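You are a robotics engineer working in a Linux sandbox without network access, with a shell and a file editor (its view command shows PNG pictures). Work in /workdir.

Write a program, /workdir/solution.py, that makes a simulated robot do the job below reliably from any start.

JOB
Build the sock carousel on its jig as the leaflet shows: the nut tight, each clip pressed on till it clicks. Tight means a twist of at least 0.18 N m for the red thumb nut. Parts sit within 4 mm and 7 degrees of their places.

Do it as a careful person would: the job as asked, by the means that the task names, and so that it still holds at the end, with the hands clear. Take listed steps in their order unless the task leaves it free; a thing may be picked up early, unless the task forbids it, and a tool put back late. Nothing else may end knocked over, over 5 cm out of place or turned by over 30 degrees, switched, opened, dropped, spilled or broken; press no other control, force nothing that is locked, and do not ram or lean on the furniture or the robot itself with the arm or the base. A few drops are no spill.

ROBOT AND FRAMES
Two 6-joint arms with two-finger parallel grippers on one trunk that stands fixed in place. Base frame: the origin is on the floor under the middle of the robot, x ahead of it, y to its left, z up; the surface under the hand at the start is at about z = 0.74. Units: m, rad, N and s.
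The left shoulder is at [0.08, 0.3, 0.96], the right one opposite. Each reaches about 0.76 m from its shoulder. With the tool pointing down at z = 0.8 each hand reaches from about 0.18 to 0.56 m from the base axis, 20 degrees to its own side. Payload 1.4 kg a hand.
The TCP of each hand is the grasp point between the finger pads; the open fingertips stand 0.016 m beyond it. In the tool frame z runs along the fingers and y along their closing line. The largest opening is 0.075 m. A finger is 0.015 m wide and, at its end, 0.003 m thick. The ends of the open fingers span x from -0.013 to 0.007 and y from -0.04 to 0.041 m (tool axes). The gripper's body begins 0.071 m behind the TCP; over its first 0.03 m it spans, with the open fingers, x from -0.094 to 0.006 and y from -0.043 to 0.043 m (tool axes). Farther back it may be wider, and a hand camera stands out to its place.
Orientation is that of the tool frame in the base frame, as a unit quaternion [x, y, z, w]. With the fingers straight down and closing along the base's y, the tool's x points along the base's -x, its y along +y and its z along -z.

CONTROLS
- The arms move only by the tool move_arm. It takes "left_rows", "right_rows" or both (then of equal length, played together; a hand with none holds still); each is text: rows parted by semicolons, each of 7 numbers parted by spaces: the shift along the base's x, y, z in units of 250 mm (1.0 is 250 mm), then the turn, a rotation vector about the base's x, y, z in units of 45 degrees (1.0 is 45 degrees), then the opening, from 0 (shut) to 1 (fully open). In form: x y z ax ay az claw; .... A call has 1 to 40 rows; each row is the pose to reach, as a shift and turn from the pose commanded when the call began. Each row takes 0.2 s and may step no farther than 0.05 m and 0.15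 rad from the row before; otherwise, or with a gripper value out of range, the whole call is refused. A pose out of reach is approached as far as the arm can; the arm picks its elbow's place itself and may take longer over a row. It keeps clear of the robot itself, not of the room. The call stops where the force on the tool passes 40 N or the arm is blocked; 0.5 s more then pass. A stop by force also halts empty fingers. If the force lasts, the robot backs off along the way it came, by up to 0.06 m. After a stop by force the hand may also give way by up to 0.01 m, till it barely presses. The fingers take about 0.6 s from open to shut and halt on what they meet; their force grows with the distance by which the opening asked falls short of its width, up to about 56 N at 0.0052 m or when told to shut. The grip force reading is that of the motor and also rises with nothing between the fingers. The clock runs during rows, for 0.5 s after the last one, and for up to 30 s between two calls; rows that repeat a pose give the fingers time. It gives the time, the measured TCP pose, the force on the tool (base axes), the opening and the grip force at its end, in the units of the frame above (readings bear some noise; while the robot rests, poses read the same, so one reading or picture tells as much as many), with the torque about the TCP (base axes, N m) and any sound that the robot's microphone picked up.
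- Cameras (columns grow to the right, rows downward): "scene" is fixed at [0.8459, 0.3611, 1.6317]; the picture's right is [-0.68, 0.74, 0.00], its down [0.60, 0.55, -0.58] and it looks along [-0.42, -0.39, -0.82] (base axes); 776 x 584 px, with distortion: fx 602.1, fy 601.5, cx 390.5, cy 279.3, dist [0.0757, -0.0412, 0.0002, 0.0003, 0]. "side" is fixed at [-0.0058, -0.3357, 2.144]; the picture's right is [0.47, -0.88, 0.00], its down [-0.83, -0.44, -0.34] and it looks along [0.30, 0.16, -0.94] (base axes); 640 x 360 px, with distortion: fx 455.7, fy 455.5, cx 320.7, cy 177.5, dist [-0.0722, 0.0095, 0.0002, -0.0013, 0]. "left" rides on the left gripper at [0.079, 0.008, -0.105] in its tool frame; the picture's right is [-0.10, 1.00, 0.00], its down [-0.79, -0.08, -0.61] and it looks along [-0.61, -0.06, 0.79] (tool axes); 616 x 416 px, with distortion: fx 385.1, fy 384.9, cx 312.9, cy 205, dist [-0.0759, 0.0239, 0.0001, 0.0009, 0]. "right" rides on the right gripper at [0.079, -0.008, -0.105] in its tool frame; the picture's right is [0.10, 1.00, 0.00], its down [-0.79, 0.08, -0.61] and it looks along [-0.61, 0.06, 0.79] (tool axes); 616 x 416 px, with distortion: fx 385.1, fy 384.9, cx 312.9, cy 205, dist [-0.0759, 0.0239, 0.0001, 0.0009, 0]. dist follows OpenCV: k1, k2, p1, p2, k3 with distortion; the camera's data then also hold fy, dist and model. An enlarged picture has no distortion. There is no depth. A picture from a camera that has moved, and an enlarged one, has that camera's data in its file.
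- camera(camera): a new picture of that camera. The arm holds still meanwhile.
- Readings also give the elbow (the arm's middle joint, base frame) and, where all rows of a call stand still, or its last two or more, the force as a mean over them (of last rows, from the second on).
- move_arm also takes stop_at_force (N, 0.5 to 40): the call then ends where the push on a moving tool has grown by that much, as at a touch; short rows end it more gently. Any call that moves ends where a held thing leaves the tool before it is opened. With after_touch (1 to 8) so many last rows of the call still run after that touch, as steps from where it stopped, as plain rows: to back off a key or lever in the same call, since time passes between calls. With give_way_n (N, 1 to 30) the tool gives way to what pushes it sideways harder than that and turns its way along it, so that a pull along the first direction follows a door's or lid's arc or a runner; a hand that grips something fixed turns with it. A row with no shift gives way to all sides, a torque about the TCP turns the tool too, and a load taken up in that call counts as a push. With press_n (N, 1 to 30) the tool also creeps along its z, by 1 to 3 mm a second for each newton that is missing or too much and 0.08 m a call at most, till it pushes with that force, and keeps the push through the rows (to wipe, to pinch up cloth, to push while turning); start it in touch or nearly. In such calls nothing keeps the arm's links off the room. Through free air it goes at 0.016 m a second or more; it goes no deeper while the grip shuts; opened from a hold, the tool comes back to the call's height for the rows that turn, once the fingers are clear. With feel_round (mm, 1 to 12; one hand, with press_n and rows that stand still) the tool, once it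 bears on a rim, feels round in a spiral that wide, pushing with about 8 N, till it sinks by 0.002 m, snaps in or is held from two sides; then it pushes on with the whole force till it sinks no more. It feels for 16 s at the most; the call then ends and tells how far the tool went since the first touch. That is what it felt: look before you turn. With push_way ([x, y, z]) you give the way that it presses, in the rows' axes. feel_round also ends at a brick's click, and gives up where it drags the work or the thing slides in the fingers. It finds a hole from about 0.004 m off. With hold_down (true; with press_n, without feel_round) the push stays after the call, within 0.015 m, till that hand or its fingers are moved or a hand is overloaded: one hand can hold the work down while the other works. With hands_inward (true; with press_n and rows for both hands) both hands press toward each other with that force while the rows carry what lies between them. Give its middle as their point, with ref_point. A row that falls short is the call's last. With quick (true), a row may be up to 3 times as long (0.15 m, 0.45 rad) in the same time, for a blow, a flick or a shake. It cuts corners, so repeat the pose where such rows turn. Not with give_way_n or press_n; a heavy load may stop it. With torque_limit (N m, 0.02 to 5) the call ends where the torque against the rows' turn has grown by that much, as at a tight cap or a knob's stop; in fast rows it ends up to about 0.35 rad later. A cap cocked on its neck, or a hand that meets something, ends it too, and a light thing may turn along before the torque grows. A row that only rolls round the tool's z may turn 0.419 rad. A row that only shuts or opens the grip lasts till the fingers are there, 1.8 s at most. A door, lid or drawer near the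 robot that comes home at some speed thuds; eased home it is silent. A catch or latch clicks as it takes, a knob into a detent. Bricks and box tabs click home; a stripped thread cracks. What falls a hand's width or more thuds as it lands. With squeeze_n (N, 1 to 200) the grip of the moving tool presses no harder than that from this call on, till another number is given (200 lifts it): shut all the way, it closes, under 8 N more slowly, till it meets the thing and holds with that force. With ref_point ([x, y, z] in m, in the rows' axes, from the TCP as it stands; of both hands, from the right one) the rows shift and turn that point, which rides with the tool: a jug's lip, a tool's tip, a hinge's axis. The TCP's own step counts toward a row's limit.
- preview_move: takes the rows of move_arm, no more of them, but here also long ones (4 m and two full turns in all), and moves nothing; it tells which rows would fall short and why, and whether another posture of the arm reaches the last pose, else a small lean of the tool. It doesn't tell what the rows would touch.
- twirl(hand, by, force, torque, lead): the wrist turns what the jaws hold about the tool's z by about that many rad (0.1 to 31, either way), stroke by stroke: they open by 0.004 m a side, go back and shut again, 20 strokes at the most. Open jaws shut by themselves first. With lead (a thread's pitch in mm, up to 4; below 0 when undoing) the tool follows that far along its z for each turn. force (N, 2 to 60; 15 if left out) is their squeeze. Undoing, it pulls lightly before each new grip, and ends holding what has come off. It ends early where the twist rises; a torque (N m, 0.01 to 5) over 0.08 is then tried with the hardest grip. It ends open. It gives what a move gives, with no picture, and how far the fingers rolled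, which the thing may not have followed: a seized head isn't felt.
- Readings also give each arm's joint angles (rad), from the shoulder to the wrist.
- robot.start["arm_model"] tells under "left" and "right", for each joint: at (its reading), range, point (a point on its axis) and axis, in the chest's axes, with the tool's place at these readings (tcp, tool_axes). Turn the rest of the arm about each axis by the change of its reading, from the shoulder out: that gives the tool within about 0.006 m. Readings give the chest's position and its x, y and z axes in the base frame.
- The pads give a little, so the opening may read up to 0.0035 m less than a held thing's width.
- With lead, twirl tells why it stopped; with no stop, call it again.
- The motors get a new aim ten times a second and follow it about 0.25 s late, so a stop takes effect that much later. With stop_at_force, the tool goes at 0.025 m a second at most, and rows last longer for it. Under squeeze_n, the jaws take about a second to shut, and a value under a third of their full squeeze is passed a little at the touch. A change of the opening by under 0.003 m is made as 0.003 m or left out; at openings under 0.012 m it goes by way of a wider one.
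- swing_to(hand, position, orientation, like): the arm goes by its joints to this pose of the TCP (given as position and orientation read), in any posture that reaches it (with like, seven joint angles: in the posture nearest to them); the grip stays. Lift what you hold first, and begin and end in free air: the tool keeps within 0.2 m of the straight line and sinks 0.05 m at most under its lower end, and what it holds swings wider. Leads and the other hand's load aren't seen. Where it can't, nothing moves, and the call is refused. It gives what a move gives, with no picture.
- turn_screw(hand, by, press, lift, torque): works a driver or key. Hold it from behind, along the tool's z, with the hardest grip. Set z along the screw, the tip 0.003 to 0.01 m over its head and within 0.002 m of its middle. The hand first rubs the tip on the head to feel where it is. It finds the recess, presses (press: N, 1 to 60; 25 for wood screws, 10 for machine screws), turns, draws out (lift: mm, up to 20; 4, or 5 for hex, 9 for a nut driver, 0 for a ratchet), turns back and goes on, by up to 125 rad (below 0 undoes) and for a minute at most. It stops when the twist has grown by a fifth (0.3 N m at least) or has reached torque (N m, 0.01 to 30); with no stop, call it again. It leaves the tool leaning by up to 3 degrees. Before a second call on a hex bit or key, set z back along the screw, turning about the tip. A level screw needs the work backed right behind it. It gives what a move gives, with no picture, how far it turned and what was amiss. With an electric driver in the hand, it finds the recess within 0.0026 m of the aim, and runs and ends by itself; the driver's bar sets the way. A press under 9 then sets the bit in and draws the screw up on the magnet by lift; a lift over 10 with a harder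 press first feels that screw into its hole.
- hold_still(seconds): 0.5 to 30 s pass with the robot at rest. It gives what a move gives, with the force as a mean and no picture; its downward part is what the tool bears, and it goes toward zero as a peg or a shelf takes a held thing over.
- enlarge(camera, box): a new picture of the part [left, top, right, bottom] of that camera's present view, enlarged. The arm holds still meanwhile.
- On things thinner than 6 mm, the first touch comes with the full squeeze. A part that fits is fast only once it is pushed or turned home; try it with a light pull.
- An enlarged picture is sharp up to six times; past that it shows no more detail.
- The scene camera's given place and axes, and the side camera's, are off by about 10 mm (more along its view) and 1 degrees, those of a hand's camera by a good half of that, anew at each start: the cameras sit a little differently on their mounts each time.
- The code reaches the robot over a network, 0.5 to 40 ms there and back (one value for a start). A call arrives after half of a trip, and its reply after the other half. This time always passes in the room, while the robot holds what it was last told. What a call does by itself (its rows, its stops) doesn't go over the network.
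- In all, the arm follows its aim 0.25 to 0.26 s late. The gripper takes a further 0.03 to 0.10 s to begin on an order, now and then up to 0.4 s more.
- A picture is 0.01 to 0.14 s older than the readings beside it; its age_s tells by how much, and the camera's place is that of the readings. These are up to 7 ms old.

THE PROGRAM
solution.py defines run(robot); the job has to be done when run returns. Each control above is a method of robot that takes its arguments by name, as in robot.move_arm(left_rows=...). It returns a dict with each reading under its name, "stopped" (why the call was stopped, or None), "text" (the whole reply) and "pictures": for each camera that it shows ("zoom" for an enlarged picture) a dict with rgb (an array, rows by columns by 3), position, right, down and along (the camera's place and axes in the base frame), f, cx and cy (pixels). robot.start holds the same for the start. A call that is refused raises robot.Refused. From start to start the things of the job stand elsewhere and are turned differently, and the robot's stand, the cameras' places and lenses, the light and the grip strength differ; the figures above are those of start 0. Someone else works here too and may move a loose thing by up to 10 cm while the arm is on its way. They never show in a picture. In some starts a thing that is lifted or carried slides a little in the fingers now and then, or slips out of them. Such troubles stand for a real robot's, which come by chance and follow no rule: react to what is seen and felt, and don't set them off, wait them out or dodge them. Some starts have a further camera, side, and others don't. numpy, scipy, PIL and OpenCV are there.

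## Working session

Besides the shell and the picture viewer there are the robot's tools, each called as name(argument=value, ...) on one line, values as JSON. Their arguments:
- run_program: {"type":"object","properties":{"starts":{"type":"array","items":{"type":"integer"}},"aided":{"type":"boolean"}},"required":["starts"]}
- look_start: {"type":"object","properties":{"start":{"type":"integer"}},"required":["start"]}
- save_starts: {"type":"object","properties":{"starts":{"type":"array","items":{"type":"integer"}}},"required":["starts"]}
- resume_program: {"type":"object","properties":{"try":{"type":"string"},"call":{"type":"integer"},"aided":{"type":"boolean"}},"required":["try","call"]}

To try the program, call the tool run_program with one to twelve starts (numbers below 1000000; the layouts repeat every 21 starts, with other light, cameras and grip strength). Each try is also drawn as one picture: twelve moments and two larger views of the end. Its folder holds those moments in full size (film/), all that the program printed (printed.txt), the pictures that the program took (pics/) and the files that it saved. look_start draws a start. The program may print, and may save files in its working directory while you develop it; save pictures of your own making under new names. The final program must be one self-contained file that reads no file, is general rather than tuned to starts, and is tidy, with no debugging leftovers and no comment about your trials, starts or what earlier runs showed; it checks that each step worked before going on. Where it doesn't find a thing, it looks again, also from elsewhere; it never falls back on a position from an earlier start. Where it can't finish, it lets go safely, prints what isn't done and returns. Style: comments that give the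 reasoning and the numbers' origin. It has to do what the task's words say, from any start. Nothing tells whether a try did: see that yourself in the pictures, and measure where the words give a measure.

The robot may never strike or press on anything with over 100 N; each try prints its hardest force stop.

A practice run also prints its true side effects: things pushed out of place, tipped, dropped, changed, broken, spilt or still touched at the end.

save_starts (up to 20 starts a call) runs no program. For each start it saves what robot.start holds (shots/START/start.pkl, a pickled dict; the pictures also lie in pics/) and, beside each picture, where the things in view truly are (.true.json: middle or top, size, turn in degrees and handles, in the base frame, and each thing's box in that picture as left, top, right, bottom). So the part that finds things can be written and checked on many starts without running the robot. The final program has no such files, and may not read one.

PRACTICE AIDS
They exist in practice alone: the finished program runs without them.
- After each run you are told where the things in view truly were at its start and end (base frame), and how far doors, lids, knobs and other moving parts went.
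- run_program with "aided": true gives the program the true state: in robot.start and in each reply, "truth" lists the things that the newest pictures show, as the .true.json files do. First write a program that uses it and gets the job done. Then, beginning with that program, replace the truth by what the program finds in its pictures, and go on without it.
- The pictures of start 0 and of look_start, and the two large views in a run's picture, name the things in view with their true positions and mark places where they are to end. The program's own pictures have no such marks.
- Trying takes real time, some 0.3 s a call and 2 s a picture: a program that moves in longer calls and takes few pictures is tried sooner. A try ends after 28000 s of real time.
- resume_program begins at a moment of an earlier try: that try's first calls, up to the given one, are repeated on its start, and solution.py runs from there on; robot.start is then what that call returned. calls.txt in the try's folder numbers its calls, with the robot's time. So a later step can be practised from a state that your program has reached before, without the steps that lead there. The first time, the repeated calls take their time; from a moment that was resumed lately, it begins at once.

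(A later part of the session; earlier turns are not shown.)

```bash
cd /workdir && cat src/50_find.py src/55_room.py src/60_hand.py
```

```text
# ---------------------------------------------------------------- finding the fixed things

def find_rim(view):
    """The likeliest middle of the jig in a view, and a score that is near 1 for a clear sight.

    Seen from above at its height, the jig is a wooden ring round a grey hub."""
    cell = 4 * MM
    xs, ys = np.arange(0, 1.0, cell), np.arange(-0.8, 0.8, cell)
    uv = view.project(grid_of(xs, ys, [JIG_TOP])).reshape(len(xs), len(ys), 2)
    _, red, yellow = (sample(view.tones, np.clip(uv, -9, 9999)) - view.balance()).transpose(2, 0, 1)
    # Wood is yellower than it is red; the floor's tiles are the other way round.
    wood = np.clip((yellow - 0.08) / 0.12, 0, 1) * np.clip((yellow - 0.75 * red) / 0.06, 0, 1) * (red > 0.02)
    wood = (wood * view.inside(uv)).astype(np.float32)
    radius = np.hypot(*np.mgrid[-42:43, -42:43]) * cell / MM

    def share(inner, outer):
        ring = ((radius >= inner) & (radius < outer)).astype(np.float32)
        return cv2.filter2D(wood, -1, ring / ring.sum(), borderType=cv2.BORDER_CONSTANT)

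    score = share(40, 125) * (1 - share(0, 24)) * (1 - share(133, 160))
    i, j = np.unravel_index(score.argmax(), score.shape)
    return np.array([xs[i], ys[j], JIG_TOP]), float(score[i, j])


def outline_scores(view, corners, places, blur):
    """How well a flat outline lies on a picture's edges, for each place (x, y, heading)."""
    image = cv2.GaussianBlur(view.tones, (0, 0), blur)
    dx, dy = (cv2.Sobel(image, -1, *d) * blur / 4 for d in ((1, 0), (0, 1)))
    sides = np.roll(corners, -1, axis=0) - corners
    points = (corners[:, None] + np.linspace(0.06, 0.94, 8)[:, None] * sides[:, None]).reshape(-1, 3)
    ahead = points + np.repeat(sides, 8, axis=0) * 0.01
    scores = []
    for some in np.array_split(places, len(places) // 5000 + 1):
        c, s = np.cos(some[:, 2:]), np.sin(some[:, 2:])
        uv, further = (view.project(np.stack([some[:, :1] + c * p[:, 0] - s * p[:, 1], some[:, 1:2] + s * p[:, 0] + c * p[:, 1],
                                              0 * c + p[:, 2]], -1)) for p in (points, ahead))
        tx, ty = ((further - uv) / np.linalg.norm(further - uv, axis=2, keepdims=True)).transpose(2, 0, 1)[..., None]
        gx, gy = sample(dx, np.clip(uv, -9, 9999)), sample(dy, np.clip(uv, -9, 9999))
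        fit = np.linalg.norm(gx * ty - gy * tx, axis=2) - 2 * np.linalg.norm(gx * tx + gy * ty, axis=2)
        scores.append((np.clip(fit / 0.12, 0, 1) * view.inside(uv, 3)).mean(axis=1))
    return np.concatenate(scores)


def on_table(x, y, yaw):
    return pose((x, y, TABLE), rot(Z * yaw))


def find_flat(views, shape, corners, places):
    """The pose on the table, among places, at which the outline of a big flat thing fits best."""
    scores = sum(outline_scores(v, corners + TABLE * Z, places, 2.5) for v in views)
    guess = on_table(*places[scores.argmax()])
    # Each camera's own error counts as a further shift of the thing in its view.
    targets = [(v, shape, lambda x, v=v, k=k: inv(v.pose) @ nudge(guess, np.r_[x[:2] + x[3 + 2 * k:5 + 2 * k], 0, 0, 0, x[2]]), ())
               for k, v in enumerate(views)]
    x, _, matched = fit_edges(targets, [0.01, 0.01, 0.05] + [s for v in views for s in [MM if v.camera in MOUNT else 8 * MM] * 2], (10, 6, 3))
    return nudge(guess, np.r_[x[:2], 0, 0, 0, x[2]]), max(matched)


def round_jig(jig, distances, bearings, turns):
    """Places at these distances and bearings from the jig, turned from their bearing by turns."""
    d, bearing, off = grid_of(distances, bearings, turns).T
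    return np.c_[jig[0] + d * np.cos(bearing), jig[1] + d * np.sin(bearing), bearing + off]


def find_leaflet(views, jig):
    """The leaflet stands beyond the jig and faces the robot."""
    corners = apply(shift(z=8 * MM) @ LEAFLET_LEAN, np.array([(0, -210, 0), (0, 210, 0), (0, 210, 305), (0, -210, 305)]) * MM)
    places = round_jig(jig, np.arange(0.17, 0.42, 0.008), np.arange(-70, 71, 2) * DEG, np.arange(-36, 37, 2) * DEG)
    return find_flat(views, LEAFLET, corners, places)


def find_board(views, jig):
    """The peg board lies beside the jig, with a long side toward it."""
    corners = np.array([(-145, -64, 10), (145, -64, 10), (145, 64, 10), (-145, 64, 10)]) * MM
    places = round_jig(jig, np.arange(0.2, 0.4, 0.008), np.arange(-160, -19, 1.6) * DEG, np.arange(60, 121, 3) * DEG)
    return find_flat(views, BOARD, corners, places)


# ---------------------------------------------------------------- keeping clear

def hand_balls(hand, opening):
    """Balls (x, y, z, radius) that cover a gripper and its camera, in the tool's frame."""
    return hand_balls_mm(hand, round(opening / MM))


@functools.lru_cache(maxsize=None)
def hand_balls_mm(hand, opening):
    points, opening = [], opening * MM
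    for k, piece in enumerate(fingers(opening)):
        # Close together at the fingertips, which work beside thin pegs.
        step = (3, 5, 8, 12, 12)[k % 5] * MM
        for along in np.linspace(0, 1, int((piece[0, 2] - piece[4, 2]) / step) + 2)[:-1]:
            ring = piece[:4] + along * (piece[4:] - piece[:4])
            for front, back in (ring[[0, 2]], ring[[1, 3]]):
                points += list(np.linspace(front, back, int((front[0] - back[0]) / step) + 2))
    half = opening / 2 / MM + 15
    balls = [(x, y, -62, 12) for x in (-4, -24, -44, -64, -85) for y in (-half, 0, half)]
    balls += [(x, y, -80, 11) for x in (-4, -24, -44, -64, -85) for y in (-37, -18, 0, 18, 37)]
    balls += [(-44, 0, z, 32) for z in (-105, -130)] + [(-85, 0, z, 24) for z in (-105, -125)]
    balls += [(85, 8 * SIDE[hand], -112, 19)] + [(x, 8 * SIDE[hand], -130 + x / 5, 8) for x in range(-10, 70, 13)]
    return np.vstack([np.c_[points, np.zeros(len(points))], np.array(balls) * MM])


def arm_balls(hand, q):
    """Balls that cover an arm from its elbow to its wrist, for a posture or many."""
    out = np.stack([np.cos(q[..., 0]), -SIDE[hand] * np.sin(q[..., 0]), 0 * q[..., 0]], -1)

    def lean(angle):
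        return np.sin(angle)[..., None] * out + np.cos(angle)[..., None] * Z

    pitch = q[..., 1:4].sum(axis=-1)
    elbow = arm_base(hand) + 0.02 * out + UPPER_ARM * lean(q[..., 1])
    knuckle = elbow + FOREARM * lean(q[..., 1] + q[..., 2] - FOREARM_KINK)
    wrist = knuckle + WRIST * lean(pitch)
    centres = [elbow + (knuckle - elbow) * k / 5 for k in range(6)] + [wrist, wrist + 0.04 * lean(pitch - np.pi / 2)]
    centres = np.stack(centres, -2)
    return np.concatenate([centres, np.full(centres.shape[:-1] + (1,), 0.04)], -1)


def carried(tools, balls):
    """Balls of the tool's frame in the room, for a pose or many."""
    centres = balls[..., :3] @ np.swapaxes(tools[..., :3, :3], -1, -2) + tools[..., None, :3, 3]
    return np.concatenate([centres, np.broadcast_to(balls[..., 3:], centres.shape[:-1] + (1,))], -1)


def clearance(balls, solids, enough=0.04):
    """The least distance from each cloud of balls to the solids, up to enough."""
    centres, radii = balls[..., :3], balls[..., 3]
    least = np.full(balls.shape[:-2], enough)
    low, high = (centres - radii[..., None]).min(axis=-2), (centres + radii[..., None]).max(axis=-2)
    for solid in solids:
        reach = np.abs(solid.place[:3, :3]) @ solid.half + enough
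        near = np.all((low < solid.place[:3, 3] + reach) & (high > solid.place[:3, 3] - reach), axis=-1)
        if near.any():
            least[near] = np.minimum(least[near], (solid.distance(centres[near]) - radii[near]).min(axis=-1))
    return least


def own_room(hand, q, balls):
    """The distance from balls that a hand carries to its own arm's base and upper arm."""
    shoulder, elbow = arm_base(hand), arm_balls(hand, q)[..., :1, :3]
    centres, radii, upper = balls[..., :3] - shoulder, balls[..., 3], elbow - shoulder
    along = np.clip((centres * upper).sum(axis=-1, keepdims=True) / (upper * upper).sum(axis=-1, keepdims=True), 0, 1)
    to_base = solid_post(65, -80, 60).distance(centres)
    return (np.minimum(np.linalg.norm(centres - along * upper, axis=-1) - 0.05, to_base) - radii).min(axis=-1)


TABLE_SOLID = solid_box(-2000, 2000, -2000, 2000, 0, TABLE / MM)


def strain(q):
    """How awkward postures are: near 0 for easy ones, and infinite within 3 degrees of a joint's
    end or with the elbow all but straight."""
    low = np.where(np.arange(6) == 2, FOREARM_KINK + 0.15, LOW)
    room = np.nan_to_num(np.minimum(q - low, HIGH - q))
    cost = (np.maximum(1 - room / [0.3, 0.3, 0.6, 0.25, 0.5, 0.3], 0) ** 2).sum(axis=-1)
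    return np.where(room.min(axis=-1) > 0.05, cost, np.inf)


# ---------------------------------------------------------------- moving a hand

WIDEST = 75 * MM


class Trouble(Exception):
    """A step didn't work; whoever catches this looks again and tries anew."""


class Lacking(Exception):
    """Something is missing without which the work can't go on."""


class Hand:
    """One arm. Poses that go in and out are true ones; the calibration turns them into readings."""

    def __init__(self, robot, name, calibration):
        self.robot, self.name, self.calibration = robot, name, calibration
        self.q, self.trail, self.reply = None, np.zeros(6), None
        self.held = self.grip = None
        self.heard = ""
        self.note(robot.start)
        self.opening = self.width
        self.any_view = View(robot.start["pictures"][name], name)
        self.any_view.rgb = self.any_view.tones = None

    def note(self, reply):
        self.reply = reply
        self.read = pose(reply[self.name + "_position"], Rotation.from_quat(reply[self.name + "_orientation"]).as_matrix())
        q = inverse(self.name, self.read)
        if np.isnan(q).any():
            q = np.delete(reply[self.name + "_joint angles"], 2)
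        if self.q is not None:
            # A joint that turns back takes up its slack within about 0.006 rad.
            self.trail = np.clip(self.trail + (q - self.q) / 0.003, -1, 1)
        self.q, self.width, self.heard = q, reply[self.name + "_grip_width"], self.heard + str(reply.get("heard", ""))
        self.force, self.torque = np.array(reply[self.name + "_wrist_force"]), np.array(reply[self.name + "_torque"])
        return reply

    @property
    def tool(self):
        return self.calibration.tool(self.name, self.q, self.trail)

    def frame(self, points, margin):
        """The part of the camera's picture that shows some points, with a margin in metres round them."""
        view = self.any_view
        seen = apply(inv(self.tool @ self.calibration.mount(self.name)), points)
        uv = np.clip(view.pixels(seen), 0, view.size - 1)
        half = (np.ptp(uv, axis=0) / 2 + margin * view.f / seen[:, 2].mean()) / view.size
        half = np.clip(half.max(), 0.125, 0.49) * view.size
        middle = np.clip((uv.min(axis=0) + uv.max(axis=0)) / 2, half, view.size - 1 - half)
        return [*(middle - half), *(middle + half)]

    def zoom(self, points, margin):
        return self.look(self.frame(points, margin))

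    def look(self, box=None):
        if box is None:
            view = View(self.robot.camera(camera=self.name)["pictures"][self.name], self.name)
        else:
            view = View(self.robot.enlarge(camera=self.name, box=[int(b) for b in box])["pictures"]["zoom"], self.name)
        q = inverse(self.name, view.given @ inv(MOUNT[self.name]))
        view.q = self.q if np.isnan(q).any() else q
        view.terms = Calibration.terms(self.name, view.q, self.trail)
        view.pose, view.opening = self.calibration.camera(view), self.width
        return view

    def play(self, steps, **options):
        """Plays rows; a step is a shift and a turn from the pose commanded so far."""
        claw = np.clip(self.opening / WIDEST, 0, 1)
        rows = "; ".join(" ".join(f"{v:.6f}" for v in (*(s[:3] / 0.25), *(s[3:] / (45 * DEG)), claw)) for s in steps)
        reply = self.note(self.robot.move_arm(**{self.name + "_rows": rows}, **options))
        if self.held is not None and self.width < 1 * MM:
            raise Trouble(f"the {self.held.kind.name} slipped out of the fingers")
        if "out of reach" in reply["text"]:
            raise Trouble(f"the {self.name} arm can't reach a pose")
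        return reply

    def slide(self, step, pace=0.03, rest=0, **options):
        """Moves straight by a step, pace metres to the row."""
        count = int(max(norm(step[:3]) / pace, norm(step[3:]) / 0.12)) + 1
        return self.play([step * min(k / count, 1) for k in range(1, count + rest + 1)], **options)

    def joints_for(self, tool, trail=np.zeros(6)):
        q = self.calibration.joints(self.name, tool, trail)
        if np.isnan(q).any():
            raise Trouble("a pose is out of reach")
        return q

    def step_to(self, tool):
        """The step that brings the tool truly to a pose, with the slack that the joints take up."""
        here, there = self.calibration.rough_joints(self.name, np.array([self.tool, tool]))
        return gap(self.read, forward(self.name, self.joints_for(tool, np.clip(self.trail + np.nan_to_num(there - here) / 0.0008, -1, 1))))

    def settle(self, tool, within=1 * MM, pace=0.03, tries=4):
        """Goes straight to a pose, and makes up for what the soft joints leave undone."""
        for _ in range(tries):
            miss = gap(self.tool, tool)
            if norm(miss[:3]) < within and norm(miss[3:]) < 0.5 * DEG + within / 0.2:
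                break
            if self.slide(self.step_to(tool), pace)["stopped"]:
                raise Trouble("the arm was stopped: " + str(self.reply["stopped"]))
        return gap(self.tool, tool)

    def sweep(self, postures):
        """Follows straight lines in joint angles through the postures."""
        path = np.vstack([np.linspace(a, b, int(np.abs(b - a).max() / 0.015) + 2)[1:]
                          for a, b in zip([self.q] + postures, postures)])
        poses = [forward(self.name, q) for q in path]
        while poses:
            steps, last, origin = [], np.zeros(6), self.read
            # A row may step 0.05 m and 0.15 rad; the first and last ones are shorter, to ease the arm.
            while poses and len(steps) < 39 and norm(last[3:]) < 2.5:
                ease = 0.55 if not steps or len(poses) < 8 else 1.0
                step = gap(origin, poses.pop(0))
                while poses:
                    ahead = gap(origin, poses[0])
                    if norm((ahead - last)[:3]) > 0.048 * ease or norm((ahead - last)[3:]) > 0.145 * ease:
                        break
                    step = ahead
                    poses.pop(0)
                steps.append(step)
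                last = step
            if self.play(steps)["stopped"]:
                raise Trouble("the arm was stopped: " + str(self.reply["stopped"]))

    def trace_path(self, tools, rest=0, **options):
        """Moves through true poses, one to a row, the first being about where the tool is. Whatever
        push the hand exerts there is kept up on the way."""
        rough = self.calibration.rough_joints(self.name, np.array(tools))
        trails = np.vstack([self.trail, np.clip(np.diff(rough, axis=0) / 0.003, -1, 1)])
        reads = [forward(self.name, self.joints_for(tool, trail)) for tool, trail in zip(tools, trails)]
        return self.play([gap(reads[0], read) for read in reads[1:] + reads[-1:] * rest], **options)

    def open(self, opening, **options):
        self.opening = opening
        return self.play([np.zeros(6)], **options)

    def balls(self, opening=None):
        balls = hand_balls(self.name, self.width if opening is None else opening)
        return balls if self.held is None else np.vstack([balls, carried(self.grip, self.held.kind.balls)])

    def solids(self):
        """This arm as an obstacle to the other one."""
        balls = np.vstack([arm_balls(self.name, self.q), carried(self.tool, np.array([(-10, 0, -10, 45), (-44, 0, -70, 80), (85, 0, -112, 25)]) * MM),
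                           np.c_[np.linspace(arm_base(self.name), chain(self.name, self.q)[1][2], 4), np.full(4, 0.05)]])
        return [Solid(pose(b[:3]), -np.full(3, b[3] / MM + 15), np.full(3, b[3] / MM + 15), True) for b in balls]
```

```bash
cd /workdir && cat src/80_plan.py
```

```text
# ---------------------------------------------------------------- choosing grasps

# The middle of a pad's contact, and the corners of a fingertip, in the tool's frame.
PAD = np.array([0.5, 0, 10]) * MM
TIP = np.array([(6.2, 0, 15.5), (-4.5, 0, 15.5), (-17.9, 0, 2.4)]) * MM
HOVER = 40 * MM
# The turn that the nut gets in the grasp that has brought it.
FIRST_STROKE = 40 * DEG


def lowest_tip(tool, opening):
    return apply(tool, TIP)[:, 2].min() - abs(tool[2, 1]) * (opening / 2 + 3 * MM)


def grips_on(kind, place, rough):
    """Where a part at rest can be taken: a point, a closing line and the width there (in the
    part's frame), the height that the fingertips stay above, a cost, and by how many degrees
    the closing line may be swivelled and tilted off that line. Rough grips are good enough to
    carry a part, but not to fit it."""
    floor = apply(place, kind.shape.corners)[:, 2].min()
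    level = [axis for axis in (X, Y, Z) if abs((place[:3, :3] @ axis)[2]) < 0.5]
    round_about = [rot(Z * a) @ X for a in np.arange(0, 180, 15) * DEG]
    # A tilt has to leave the upper fingertip 2.5 mm under the part's top when the lower one is on the floor.
    swivel, tilt = (45, 24) if rough else (0, 0)
    if kind.round:
        point, width, under, tilt = (8.5, 25.5, 4, tilt / 2) if kind is DISC else (11, 28, 3 if rough else 5, tilt * 2 / 3)
        return [(point * MM * Z, axis, width * MM, floor + under * MM, 0, 0, tilt) for axis in round_about]
    if kind is ARM:
        # Near the hole, the push on the pin has little lever to turn the arm in the fingers.
        spots = [(x, abs(x - 53) / 120) for x in (0, 22, 37, 66, 85, 110)] if rough else [(x, (x - 22) / 60) for x in (22, 29, 37, 66, 80)]
        return ([(np.array([x, 0, 5.5]) * MM, axis, (13.8 if axis is Y else 11) * MM, floor, cost, swivel, tilt / 2)
                 for x, cost in spots for axis in level if axis is not X]
                + [(np.array([INNER_PEG, 0, 16]) * MM, axis, 5 * MM, floor + ARM_TOP * MM, 0.6, 0, 0) for axis in round_about if rough])
    if kind.stands(place):
        shares, tilt = ((0.5, 0), (0.62, 0.3)), 0
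    else:
        shares = ((0.5, 0), (0.72, 0.1), (0.3, 0.1), (0.11, 0.3)) if rough else ((0.72, 0), (0.6, 0.15), (0.45, 0.4), (0.25, 0.7))
    return [(share * kind.high[2] * Z, axis, 2 * kind.high[0] - 1.5 * MM, floor, cost, swivel, tilt)
            for share, cost in shares for axis in level if axis is not Z] + [(kind.middle, Z, kind.high[2], floor, 0.4, 0, 0)] * (rough and level[-1] is Z)


def grasps_of(kind, place, rough=False):
    """Grasps on a part, leaning about the closing line by any angle that may be of use. In the
    part's frame, tool is the hand's pose once the part is held, and before its pose as the fingers
    close; they differ where the fingers come askew and square the part between them."""
    place = kind.levelled(place)
    grasps, back = [], inv(place)
    for point, axis, width, floor, cost, most_swivel, most_tilt in grips_on(kind, place, rough):
        centre = apply(place, point)
        for way in (1, -1):
            line = way * place[:3, :3] @ axis
            upright, along = aimed(-Z + (Z @ line) * line, np.cross(line, -Z)), unit(np.cross(line, Z))
            for swivel, tilt in grid_of(*(np.unique(np.linspace(-most, most, 7)) * DEG for most in (most_swivel, most_tilt))):
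                askew = pose(centre) @ turn(Z, swivel) @ turn(along, tilt) @ pose(-centre)
                # Coming askew, a 15 mm wide finger has to pass a corner of the part.
                span = (width + 15 * MM * abs(np.sin(swivel))) / np.cos(swivel) + 9 * MM * abs(np.sin(tilt))
                up = askew[:3, :3] @ Z
                for lean in np.arange(-48, 49, 6) * DEG:
                    axes = rot(line * lean) @ upright
                    tool = pose(centre - axes @ PAD, axes)
                    before = askew @ tool
                    tool[2, 3] += max(floor + 1.5 * MM - lowest_tip(tool, 0), 0)
                    before[:3, 3] += up / up[2] * max(floor + 1.5 * MM - lowest_tip(before, (span + 8 * MM) * bool(tilt)), 0)
                    tool = back @ tool
                    # With the camera on the far side from an arm's hole, the fingers hide the pin.
                    blind = kind is ARM and tool[0, 0] > 0 and not rough
                    # The camera looks 35 degrees off the fingers; with more lean that way it sees the part edge on.
                    grazing = ramp(-lean, 20 * DEG, 48 * DEG)
                    grasps.append(SimpleNamespace(kind=kind, tool=tool, before=back @ before, width=width, span=span, lean=lean,
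                                                  swivel=swivel, tilt=tilt, squared=back @ askew @ place,
                                                  cost=cost + 0.3 * lean ** 2 + 0.6 * (blind + grazing) + 1.2 * swivel ** 2 + 8 * tilt ** 2))
    return grasps


def with_margin(balls):
    """The farther a point is from the fingertips, the less exactly its place is known."""
    return balls + np.outer(0.5 * MM + 0.05 * np.maximum(15 * MM - balls[:, 2], 0), [0, 0, 0, 1])


def backed(tool, distance):
    return tool @ shift(z=-distance)


def cheapest(plans, good=1.0):
    """The first of the plans that is good enough, or else the cheapest; None if there is none."""
    best = None
    for plan in filter(None, plans):
        best = plan if best is None or plan.cost < best.cost else best
        if best.cost < good:
            break
    return best


class Planner(Finder):
    """Chooses a hand and a grasp that serve both to take a part and to put it in its place."""

    def effort(self, hand, tools):
        """How awkward poses are for an arm; the more so near one that has failed before."""
        cost = strain(self.calibration.rough_joints(hand.name, tools))
        for tool in (tool for other, tool in self.shunned if other is hand):
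            near = np.linalg.norm(tools[..., :3, 3] - tool[:3, 3], axis=-1) < 15 * MM
            cost = cost + 1.0 * near * ((tools[..., :3, :3] * tool[:3, :3]).sum(axis=(-2, -1)) > 1 + 2 * np.cos(20 * DEG))
        return cost

    def rooms_for(self, hand, tools, balls, solids):
        """The clearance of a hand and its arm in each pose, also from the arm itself; -1 where it can't reach."""
        postures = self.calibration.rough_joints(hand.name, tools)
        rooms, some = np.full(tools.shape[:-2], -1.0), np.isfinite(strain(postures))
        balls, postures = carried(tools[some], balls), postures[some]
        rooms[some] = np.min([clearance(balls, solids), clearance(arm_balls(hand.name, postures), solids) - 12 * MM,
                              own_room(hand.name, postures, balls)], axis=0)
        return rooms

    def room_for(self, hand, tools, balls, solids):
        return self.rooms_for(hand, np.array(tools), balls, solids).min()

    def opening_for(self, hand, tool, width, solids):
        """The widest useful opening with which the fingers pass the neighbours on their way in
        or out, and the cost of the squeeze. None if there is no room."""
        way = [backed(tool, d * HOVER) for d in (0, 0.2, 0.5, 1)]
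        for spare, cost in ((8, 0), (6, 0.1), (4, 0.4), (2.5, 1.0)):
            opening = width + 2 * spare * MM
            balls = with_margin(hand_balls(hand.name, opening))
            if self.room_for(hand, way, balls, solids) > 0:
                # What merely is under the fingertips doesn't count as near.
                near = clearance(carried(shift(z=3 * MM) @ tool, balls), solids)
                return opening, cost + 0.6 * float(1 - ramp(near, 0, 3 * MM))
        return None, np.inf

    def way_out(self, hand, tool, grasp, solids):
        """A shift that takes a gripped part clear: straight up, or else back along the fingers."""
        balls = np.vstack([with_margin(hand_balls(hand.name, grasp.width)), carried(inv(grasp.tool), grasp.kind.balls)])
        away = unit((tool[:3, 3] - self.jig[:3, 3]) * [1, 1, 0])
        for way in (Z, -tool[:3, 2], unit(Z + away), unit(Z + X), unit(0.5 * Z + away), unit(0.5 * Z + X)):
            if self.room_for(hand, [pose(way * d * HOVER) @ tool for d in (0.3, 0.6, 1)], balls, solids) > -0.5 * MM:
                return way * HOVER
        return None

    def take_effort(self, hand, places, grasps):
        tools = np.asarray(places)[..., None, :, :] @ np.array([g.before for g in grasps])
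        return self.effort(hand, tools) + self.effort(hand, backed(tools, HOVER)) + [g.cost for g in grasps]

    def rough_grasps(self, part):
        """The best few of the many rough grasps on a part for which a hand has room."""
        grasps, solids, chosen = grasps_of(part.kind, part.place, True), self.obstacles([part]), []
        # The part needs room to swing round, too; the first solids are the table and the robot.
        swung = part.place @ np.array([grasp.squared for grasp in grasps]) @ pose(part.kind.middle)
        balls = carried(pose(-part.kind.middle), part.kind.balls[::4])
        room = min(clearance(carried(part.place, part.kind.balls), solids[1:]), 0) - 2 * MM
        swings = clearance(carried(swung, balls), solids[1:]) > room
        for hand in self.hands.values():
            costs, found = np.where(swings, self.take_effort(hand, part.place, grasps), np.inf), []
            order = np.argsort(costs)[:np.isfinite(costs).sum()]
            shut, wide = (with_margin(hand_balls(hand.name, opening))[::3] for opening in (0, WIDEST))
            for some in np.array_split(order, len(order) // 200 + 1) if len(order) else []:
                tools = part.place @ np.array([grasps[i].before for i in some])
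                shares = np.array([(grasps[i].span + 5 * MM) / WIDEST for i in some])[:, None, None]
                free = clearance(carried(tools, shut + shares * (wide - shut)), solids, MM) > 0
                found += [grasps[i] for i, tool in zip(some[free], tools[free]) if self.opening_for(hand, tool, grasps[i].span, solids)[0]]
                if len(found) > 60:
                    break
            chosen += found
        return chosen

    def put_effort(self, hand, goals, grasps):
        tools = np.asarray(goals)[:, None] @ np.array([g.tool for g in grasps])
        costs = self.effort(hand, tools) + self.effort(hand, shift(z=HOVER) @ tools)
        if grasps[0].kind is NUT and goals[0][2, 3] > JIG_TOP:
            # With more lean the camera doesn't see the stud under the nut, or the fingers don't hold it level.
            costs += [0 if -25 * DEG < g.lean < 7 * DEG else np.inf for g in grasps]
            costs += self.effort(hand, (np.asarray(goals) @ turn(Z, -FIRST_STROKE))[:, None] @ np.array([g.tool for g in grasps]))
        return costs

    def plan(self, part, place, goals, prices=0.0, then=None, limit=5.0, grasps=None):
        """The cheapest way to take a part from a place to one of the goals, or None.

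        prices are the goals' own costs. then(goal) gives the cost of what is to follow, where
        the price was only a first guess at it."""
        solids, grasps = self.obstacles([part]), grasps or grasps_of(part.kind, place)
        prices, options = np.broadcast_to(prices, len(goals)), []
        for hand in self.hands.values():
            first = self.take_effort(hand, place, grasps)
            some = np.flatnonzero(first < limit)
            if len(some):
                costs = first[some] + self.put_effort(hand, goals, [grasps[i] for i in some]) + prices[:, None]
                options += [(costs[j, i], hand, some[i], j) for j, i in np.argwhere(costs < limit)]
        options.sort(key=lambda option: option[0])
        takes, sequels, best, tried = {}, {}, None, 0
        for cost, hand, i, j in options:
            if cost >= limit - 0.1 or tried > (60 if best else 600):
                break
            grasp = grasps[i]
            if (hand, i) not in takes:
                opening, extra = self.opening_for(hand, place @ grasp.before, grasp.span, solids)
                out = self.way_out(hand, place @ grasp.before, grasp, solids) if opening else None
                takes[hand, i] = opening, out, np.inf if out is None else extra + 0.3 * (1 - out[2] / HOVER)
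            opening, out, extra = takes[hand, i]
            cost += extra
            if cost + sequels.get(j, 0) >= limit:
                continue
            tried += 1
            if self.room_for(hand, [shift(z=d * HOVER) @ goals[j] @ grasp.tool for d in (0, 0.4, 1)],
                             with_margin(hand_balls(hand.name, grasp.width)), solids) < 0:
                continue
            release, extra = self.opening_for(hand, goals[j] @ grasp.tool, grasp.width, solids)
            cost += extra / 2
            if then and cost < limit and j not in sequels:
                sequels[j] = max(then(goals[j]) - prices[j], 0)
            cost += sequels.get(j, 0)
            if cost < limit:
                limit = cost
                best = SimpleNamespace(cost=cost, hand=hand, part=part, place=place, grasp=grasp, opening=opening, out=out,
                                       goal=goals[j], release=release, final=then is None)
        return best

    def plan_via(self, part, stops, goals, rough=False):
        """A plan to set a part down at one of the stops, from which it can be taken to a goal."""
        first = self.rough_grasps(part) if rough else grasps_of(part.kind, part.place)
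        if not len(stops) or not len(goals) or not first:
            return None
        grasps = grasps_of(part.kind, stops[0])
        prices = np.min([self.take_effort(hand, stops, grasps) + self.put_effort(hand, goals, grasps).min(axis=0)
                         for hand in self.hands.values()], axis=(0, 2))

        def then(stop):
            sequel = self.plan(part, stop, goals)
            return sequel.cost if sequel else np.inf

        return self.plan(part, part.place, stops, prices, then, 8.0, first)

    def open_spots(self, solids):
        """Spots on the bare table, within easy reach and well clear of the solids."""
        spots = grid_of(np.arange(0.26, 0.56, 0.04), np.arange(-0.56, 0.57, 0.04), [TABLE + 10 * MM])
        room = clearance(np.c_[spots, 0 * spots[:, 0]][:, None], solids, 0.1)
        return spots[(room > 0.035) & [self.on_table(s, 0.07) for s in spots]]

    def table_stops(self, part, rest=None):
        """Places on the table where a part can be laid."""
        kind, solids = part.kind, self.obstacles([part])[1:]
        rest = kind.nearest_rest(part.place) if rest is None else rest
        spots = self.random.permutation(self.open_spots(solids))[:40]
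        stops = np.array([on_table(x, y, yaw) @ rest for x, y, _ in spots for yaw in np.arange(0, 360, 30) * DEG]).reshape(-1, 4, 4)
        return stops[clearance(carried(stops, kind.balls), solids) > 0.022]

    def rim_stops(self, part):
        """Free places on the jig's rim, between the arms, where a clip can be stood up."""
        stops = np.array([self.jig @ turn(Z, (k + 0.5) * SLOT_TURN + aside * DEG) @ shift(r * MM) @ turn(Z, yaw * DEG)
                          for k in range(5) for r, aside in ((112, -10), (112, 10), (88, 0)) for yaw in range(0, 360, 15)])
        others = [s for other in self.parts if other is not part for s in other.solids()]
        return stops[clearance(carried(stops, part.kind.balls), others) > 12 * MM]

    def shoves(self, part):
        """The pushes, of up to 50 mm, that have a free way and bring a part nearer to the open table:
        for each its direction (three numbers), its length and what it gains."""
        solids, lengths = self.obstacles([part])[1:], np.arange(0, 51, 10) * MM
        spots = self.open_spots(solids)
        for way in (rot(Z * a * DEG) @ X for a in range(0, 360, 20)):
            room = clearance(carried(np.array([pose(way * length) @ part.place for length in lengths]), part.kind.balls), solids)
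            length = lengths[np.argmin(np.r_[room > min(room[0], 8 * MM) - 1 * MM, False]) - 1]
            before, after = (np.linalg.norm(spots - part.middle - way * d, axis=1).min(initial=1.0) for d in (0, length))
            if length > 15 * MM and (before - after > 0.3 * length or after < 0.03):
                yield *way, length, before - after

    def shove_path(self, part, way, length, angles, share, berth):
        """The poses of a push, from above its start to above its end. It meets the part at a share of
        the way from its middle to its end. The fingertips come down a berth away from it; with no
        berth they come down on it, and drag it."""
        kind, points = part.kind, apply(part.place, part.kind.balls[:, :3])
        spot = apply(part.place, kind.middle + share * kind.length * (kind.high - kind.middle))
        if berth:
            spots = spot - np.outer(np.arange(0, 130, 2) * MM, way)
            beside = (np.abs(apply(inv(part.place), spots) - kind.middle) > kind.high - kind.middle).any(axis=1)
            spot, floor = spots[beside.argmax()] - berth * way, points[:, 2].min()
        else:
            floor = points[np.linalg.norm((points - spot)[:, :2], axis=1) < 10 * MM, 2].max(initial=spot[2])
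        tool = turn(Z, angles[0]) @ turn(Y, angles[1]) @ turn(Z, angles[2]) @ pose(rotation=DOWN) @ pose(-TIP[:2].mean(axis=0))
        start = pose((*spot[:2], floor + 3 * MM - lowest_tip(tool, 0))) @ tool
        middle, end = (pose(way * s * (max(berth - 5 * MM, 0) + length)) @ start for s in (0.5, 1))
        return [backed(start, HOVER), backed(start, 12 * MM), start, middle, end, backed(end, HOVER)]

    def plan_shove(self, part, hand, shoves, berths, shares=(-0.8, 0, 0.8)):
        """A plan to push or drag a part with the shut fingertips, which reach where a grasp has no room.
        Such places are narrow, so the best of some random tries are varied till they fit. berths gives
        the least and the most berth; shares the first, the best and the last place along the part."""
        solids, balls, drag = self.obstacles([part]), with_margin(hand_balls(hand.name, 0)), not any(berths)
        # A try: which push, the share of its length, three angles of the tool, the place along the part, the berth.
        low, high = np.array([(0, len(shoves) - 0.01), (0.5, 1), (-4, 4), (0, 70 * DEG), (-4, 4), shares[::2], berths]).T
        tries = self.random.uniform(low, high, (3000, 7))
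        for spread in (0.08, 0.05, 0.03, 0.02, 0.01, 0.005, 0.003):
            pushes, some = shoves[tries[:, 0].astype(int)], balls[::4] if spread > 0.01 else balls
            paths = np.array([self.shove_path(part, push[:3], push[3] * t[1], t[2:5], *t[5:]) for push, t in zip(pushes, tries)])
            rooms = np.minimum(self.rooms_for(hand, paths, some, solids).min(axis=1), clearance(carried(paths[:, :3], some), part.solids()).min(axis=1))
            # Fingers that lean over the part press it down rather than along, and a push near its end only turns it.
            overhang = 1.0 if drag else 2 * np.maximum(-(paths[:, 0, :3, 2] * pushes[:, :3]).sum(axis=1), 0)
            costs = (np.minimum(self.effort(hand, paths).max(axis=1), 9) + overhang + np.abs(tries[:, 5] - shares[1])
                     - pushes[:, 4] * tries[:, 1] / 0.03 + np.maximum(2 * MM - rooms, 0) / MM)
            best = np.argsort(costs)[:25]
            k, shifts = best[0], pushes[:, :3] * pushes[:, 3:4] * tries[:, 1:2]
            varied = tries[best] + spread * (high - low) * self.random.normal(size=(16, 25, 7))
            tries = np.vstack([tries[best], *np.clip(varied, low, high)])
        return SimpleNamespace(cost=costs[k], hand=hand, path=paths[k], drag=drag, shift=shifts[k]) if rooms[k] > 0 else None
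```

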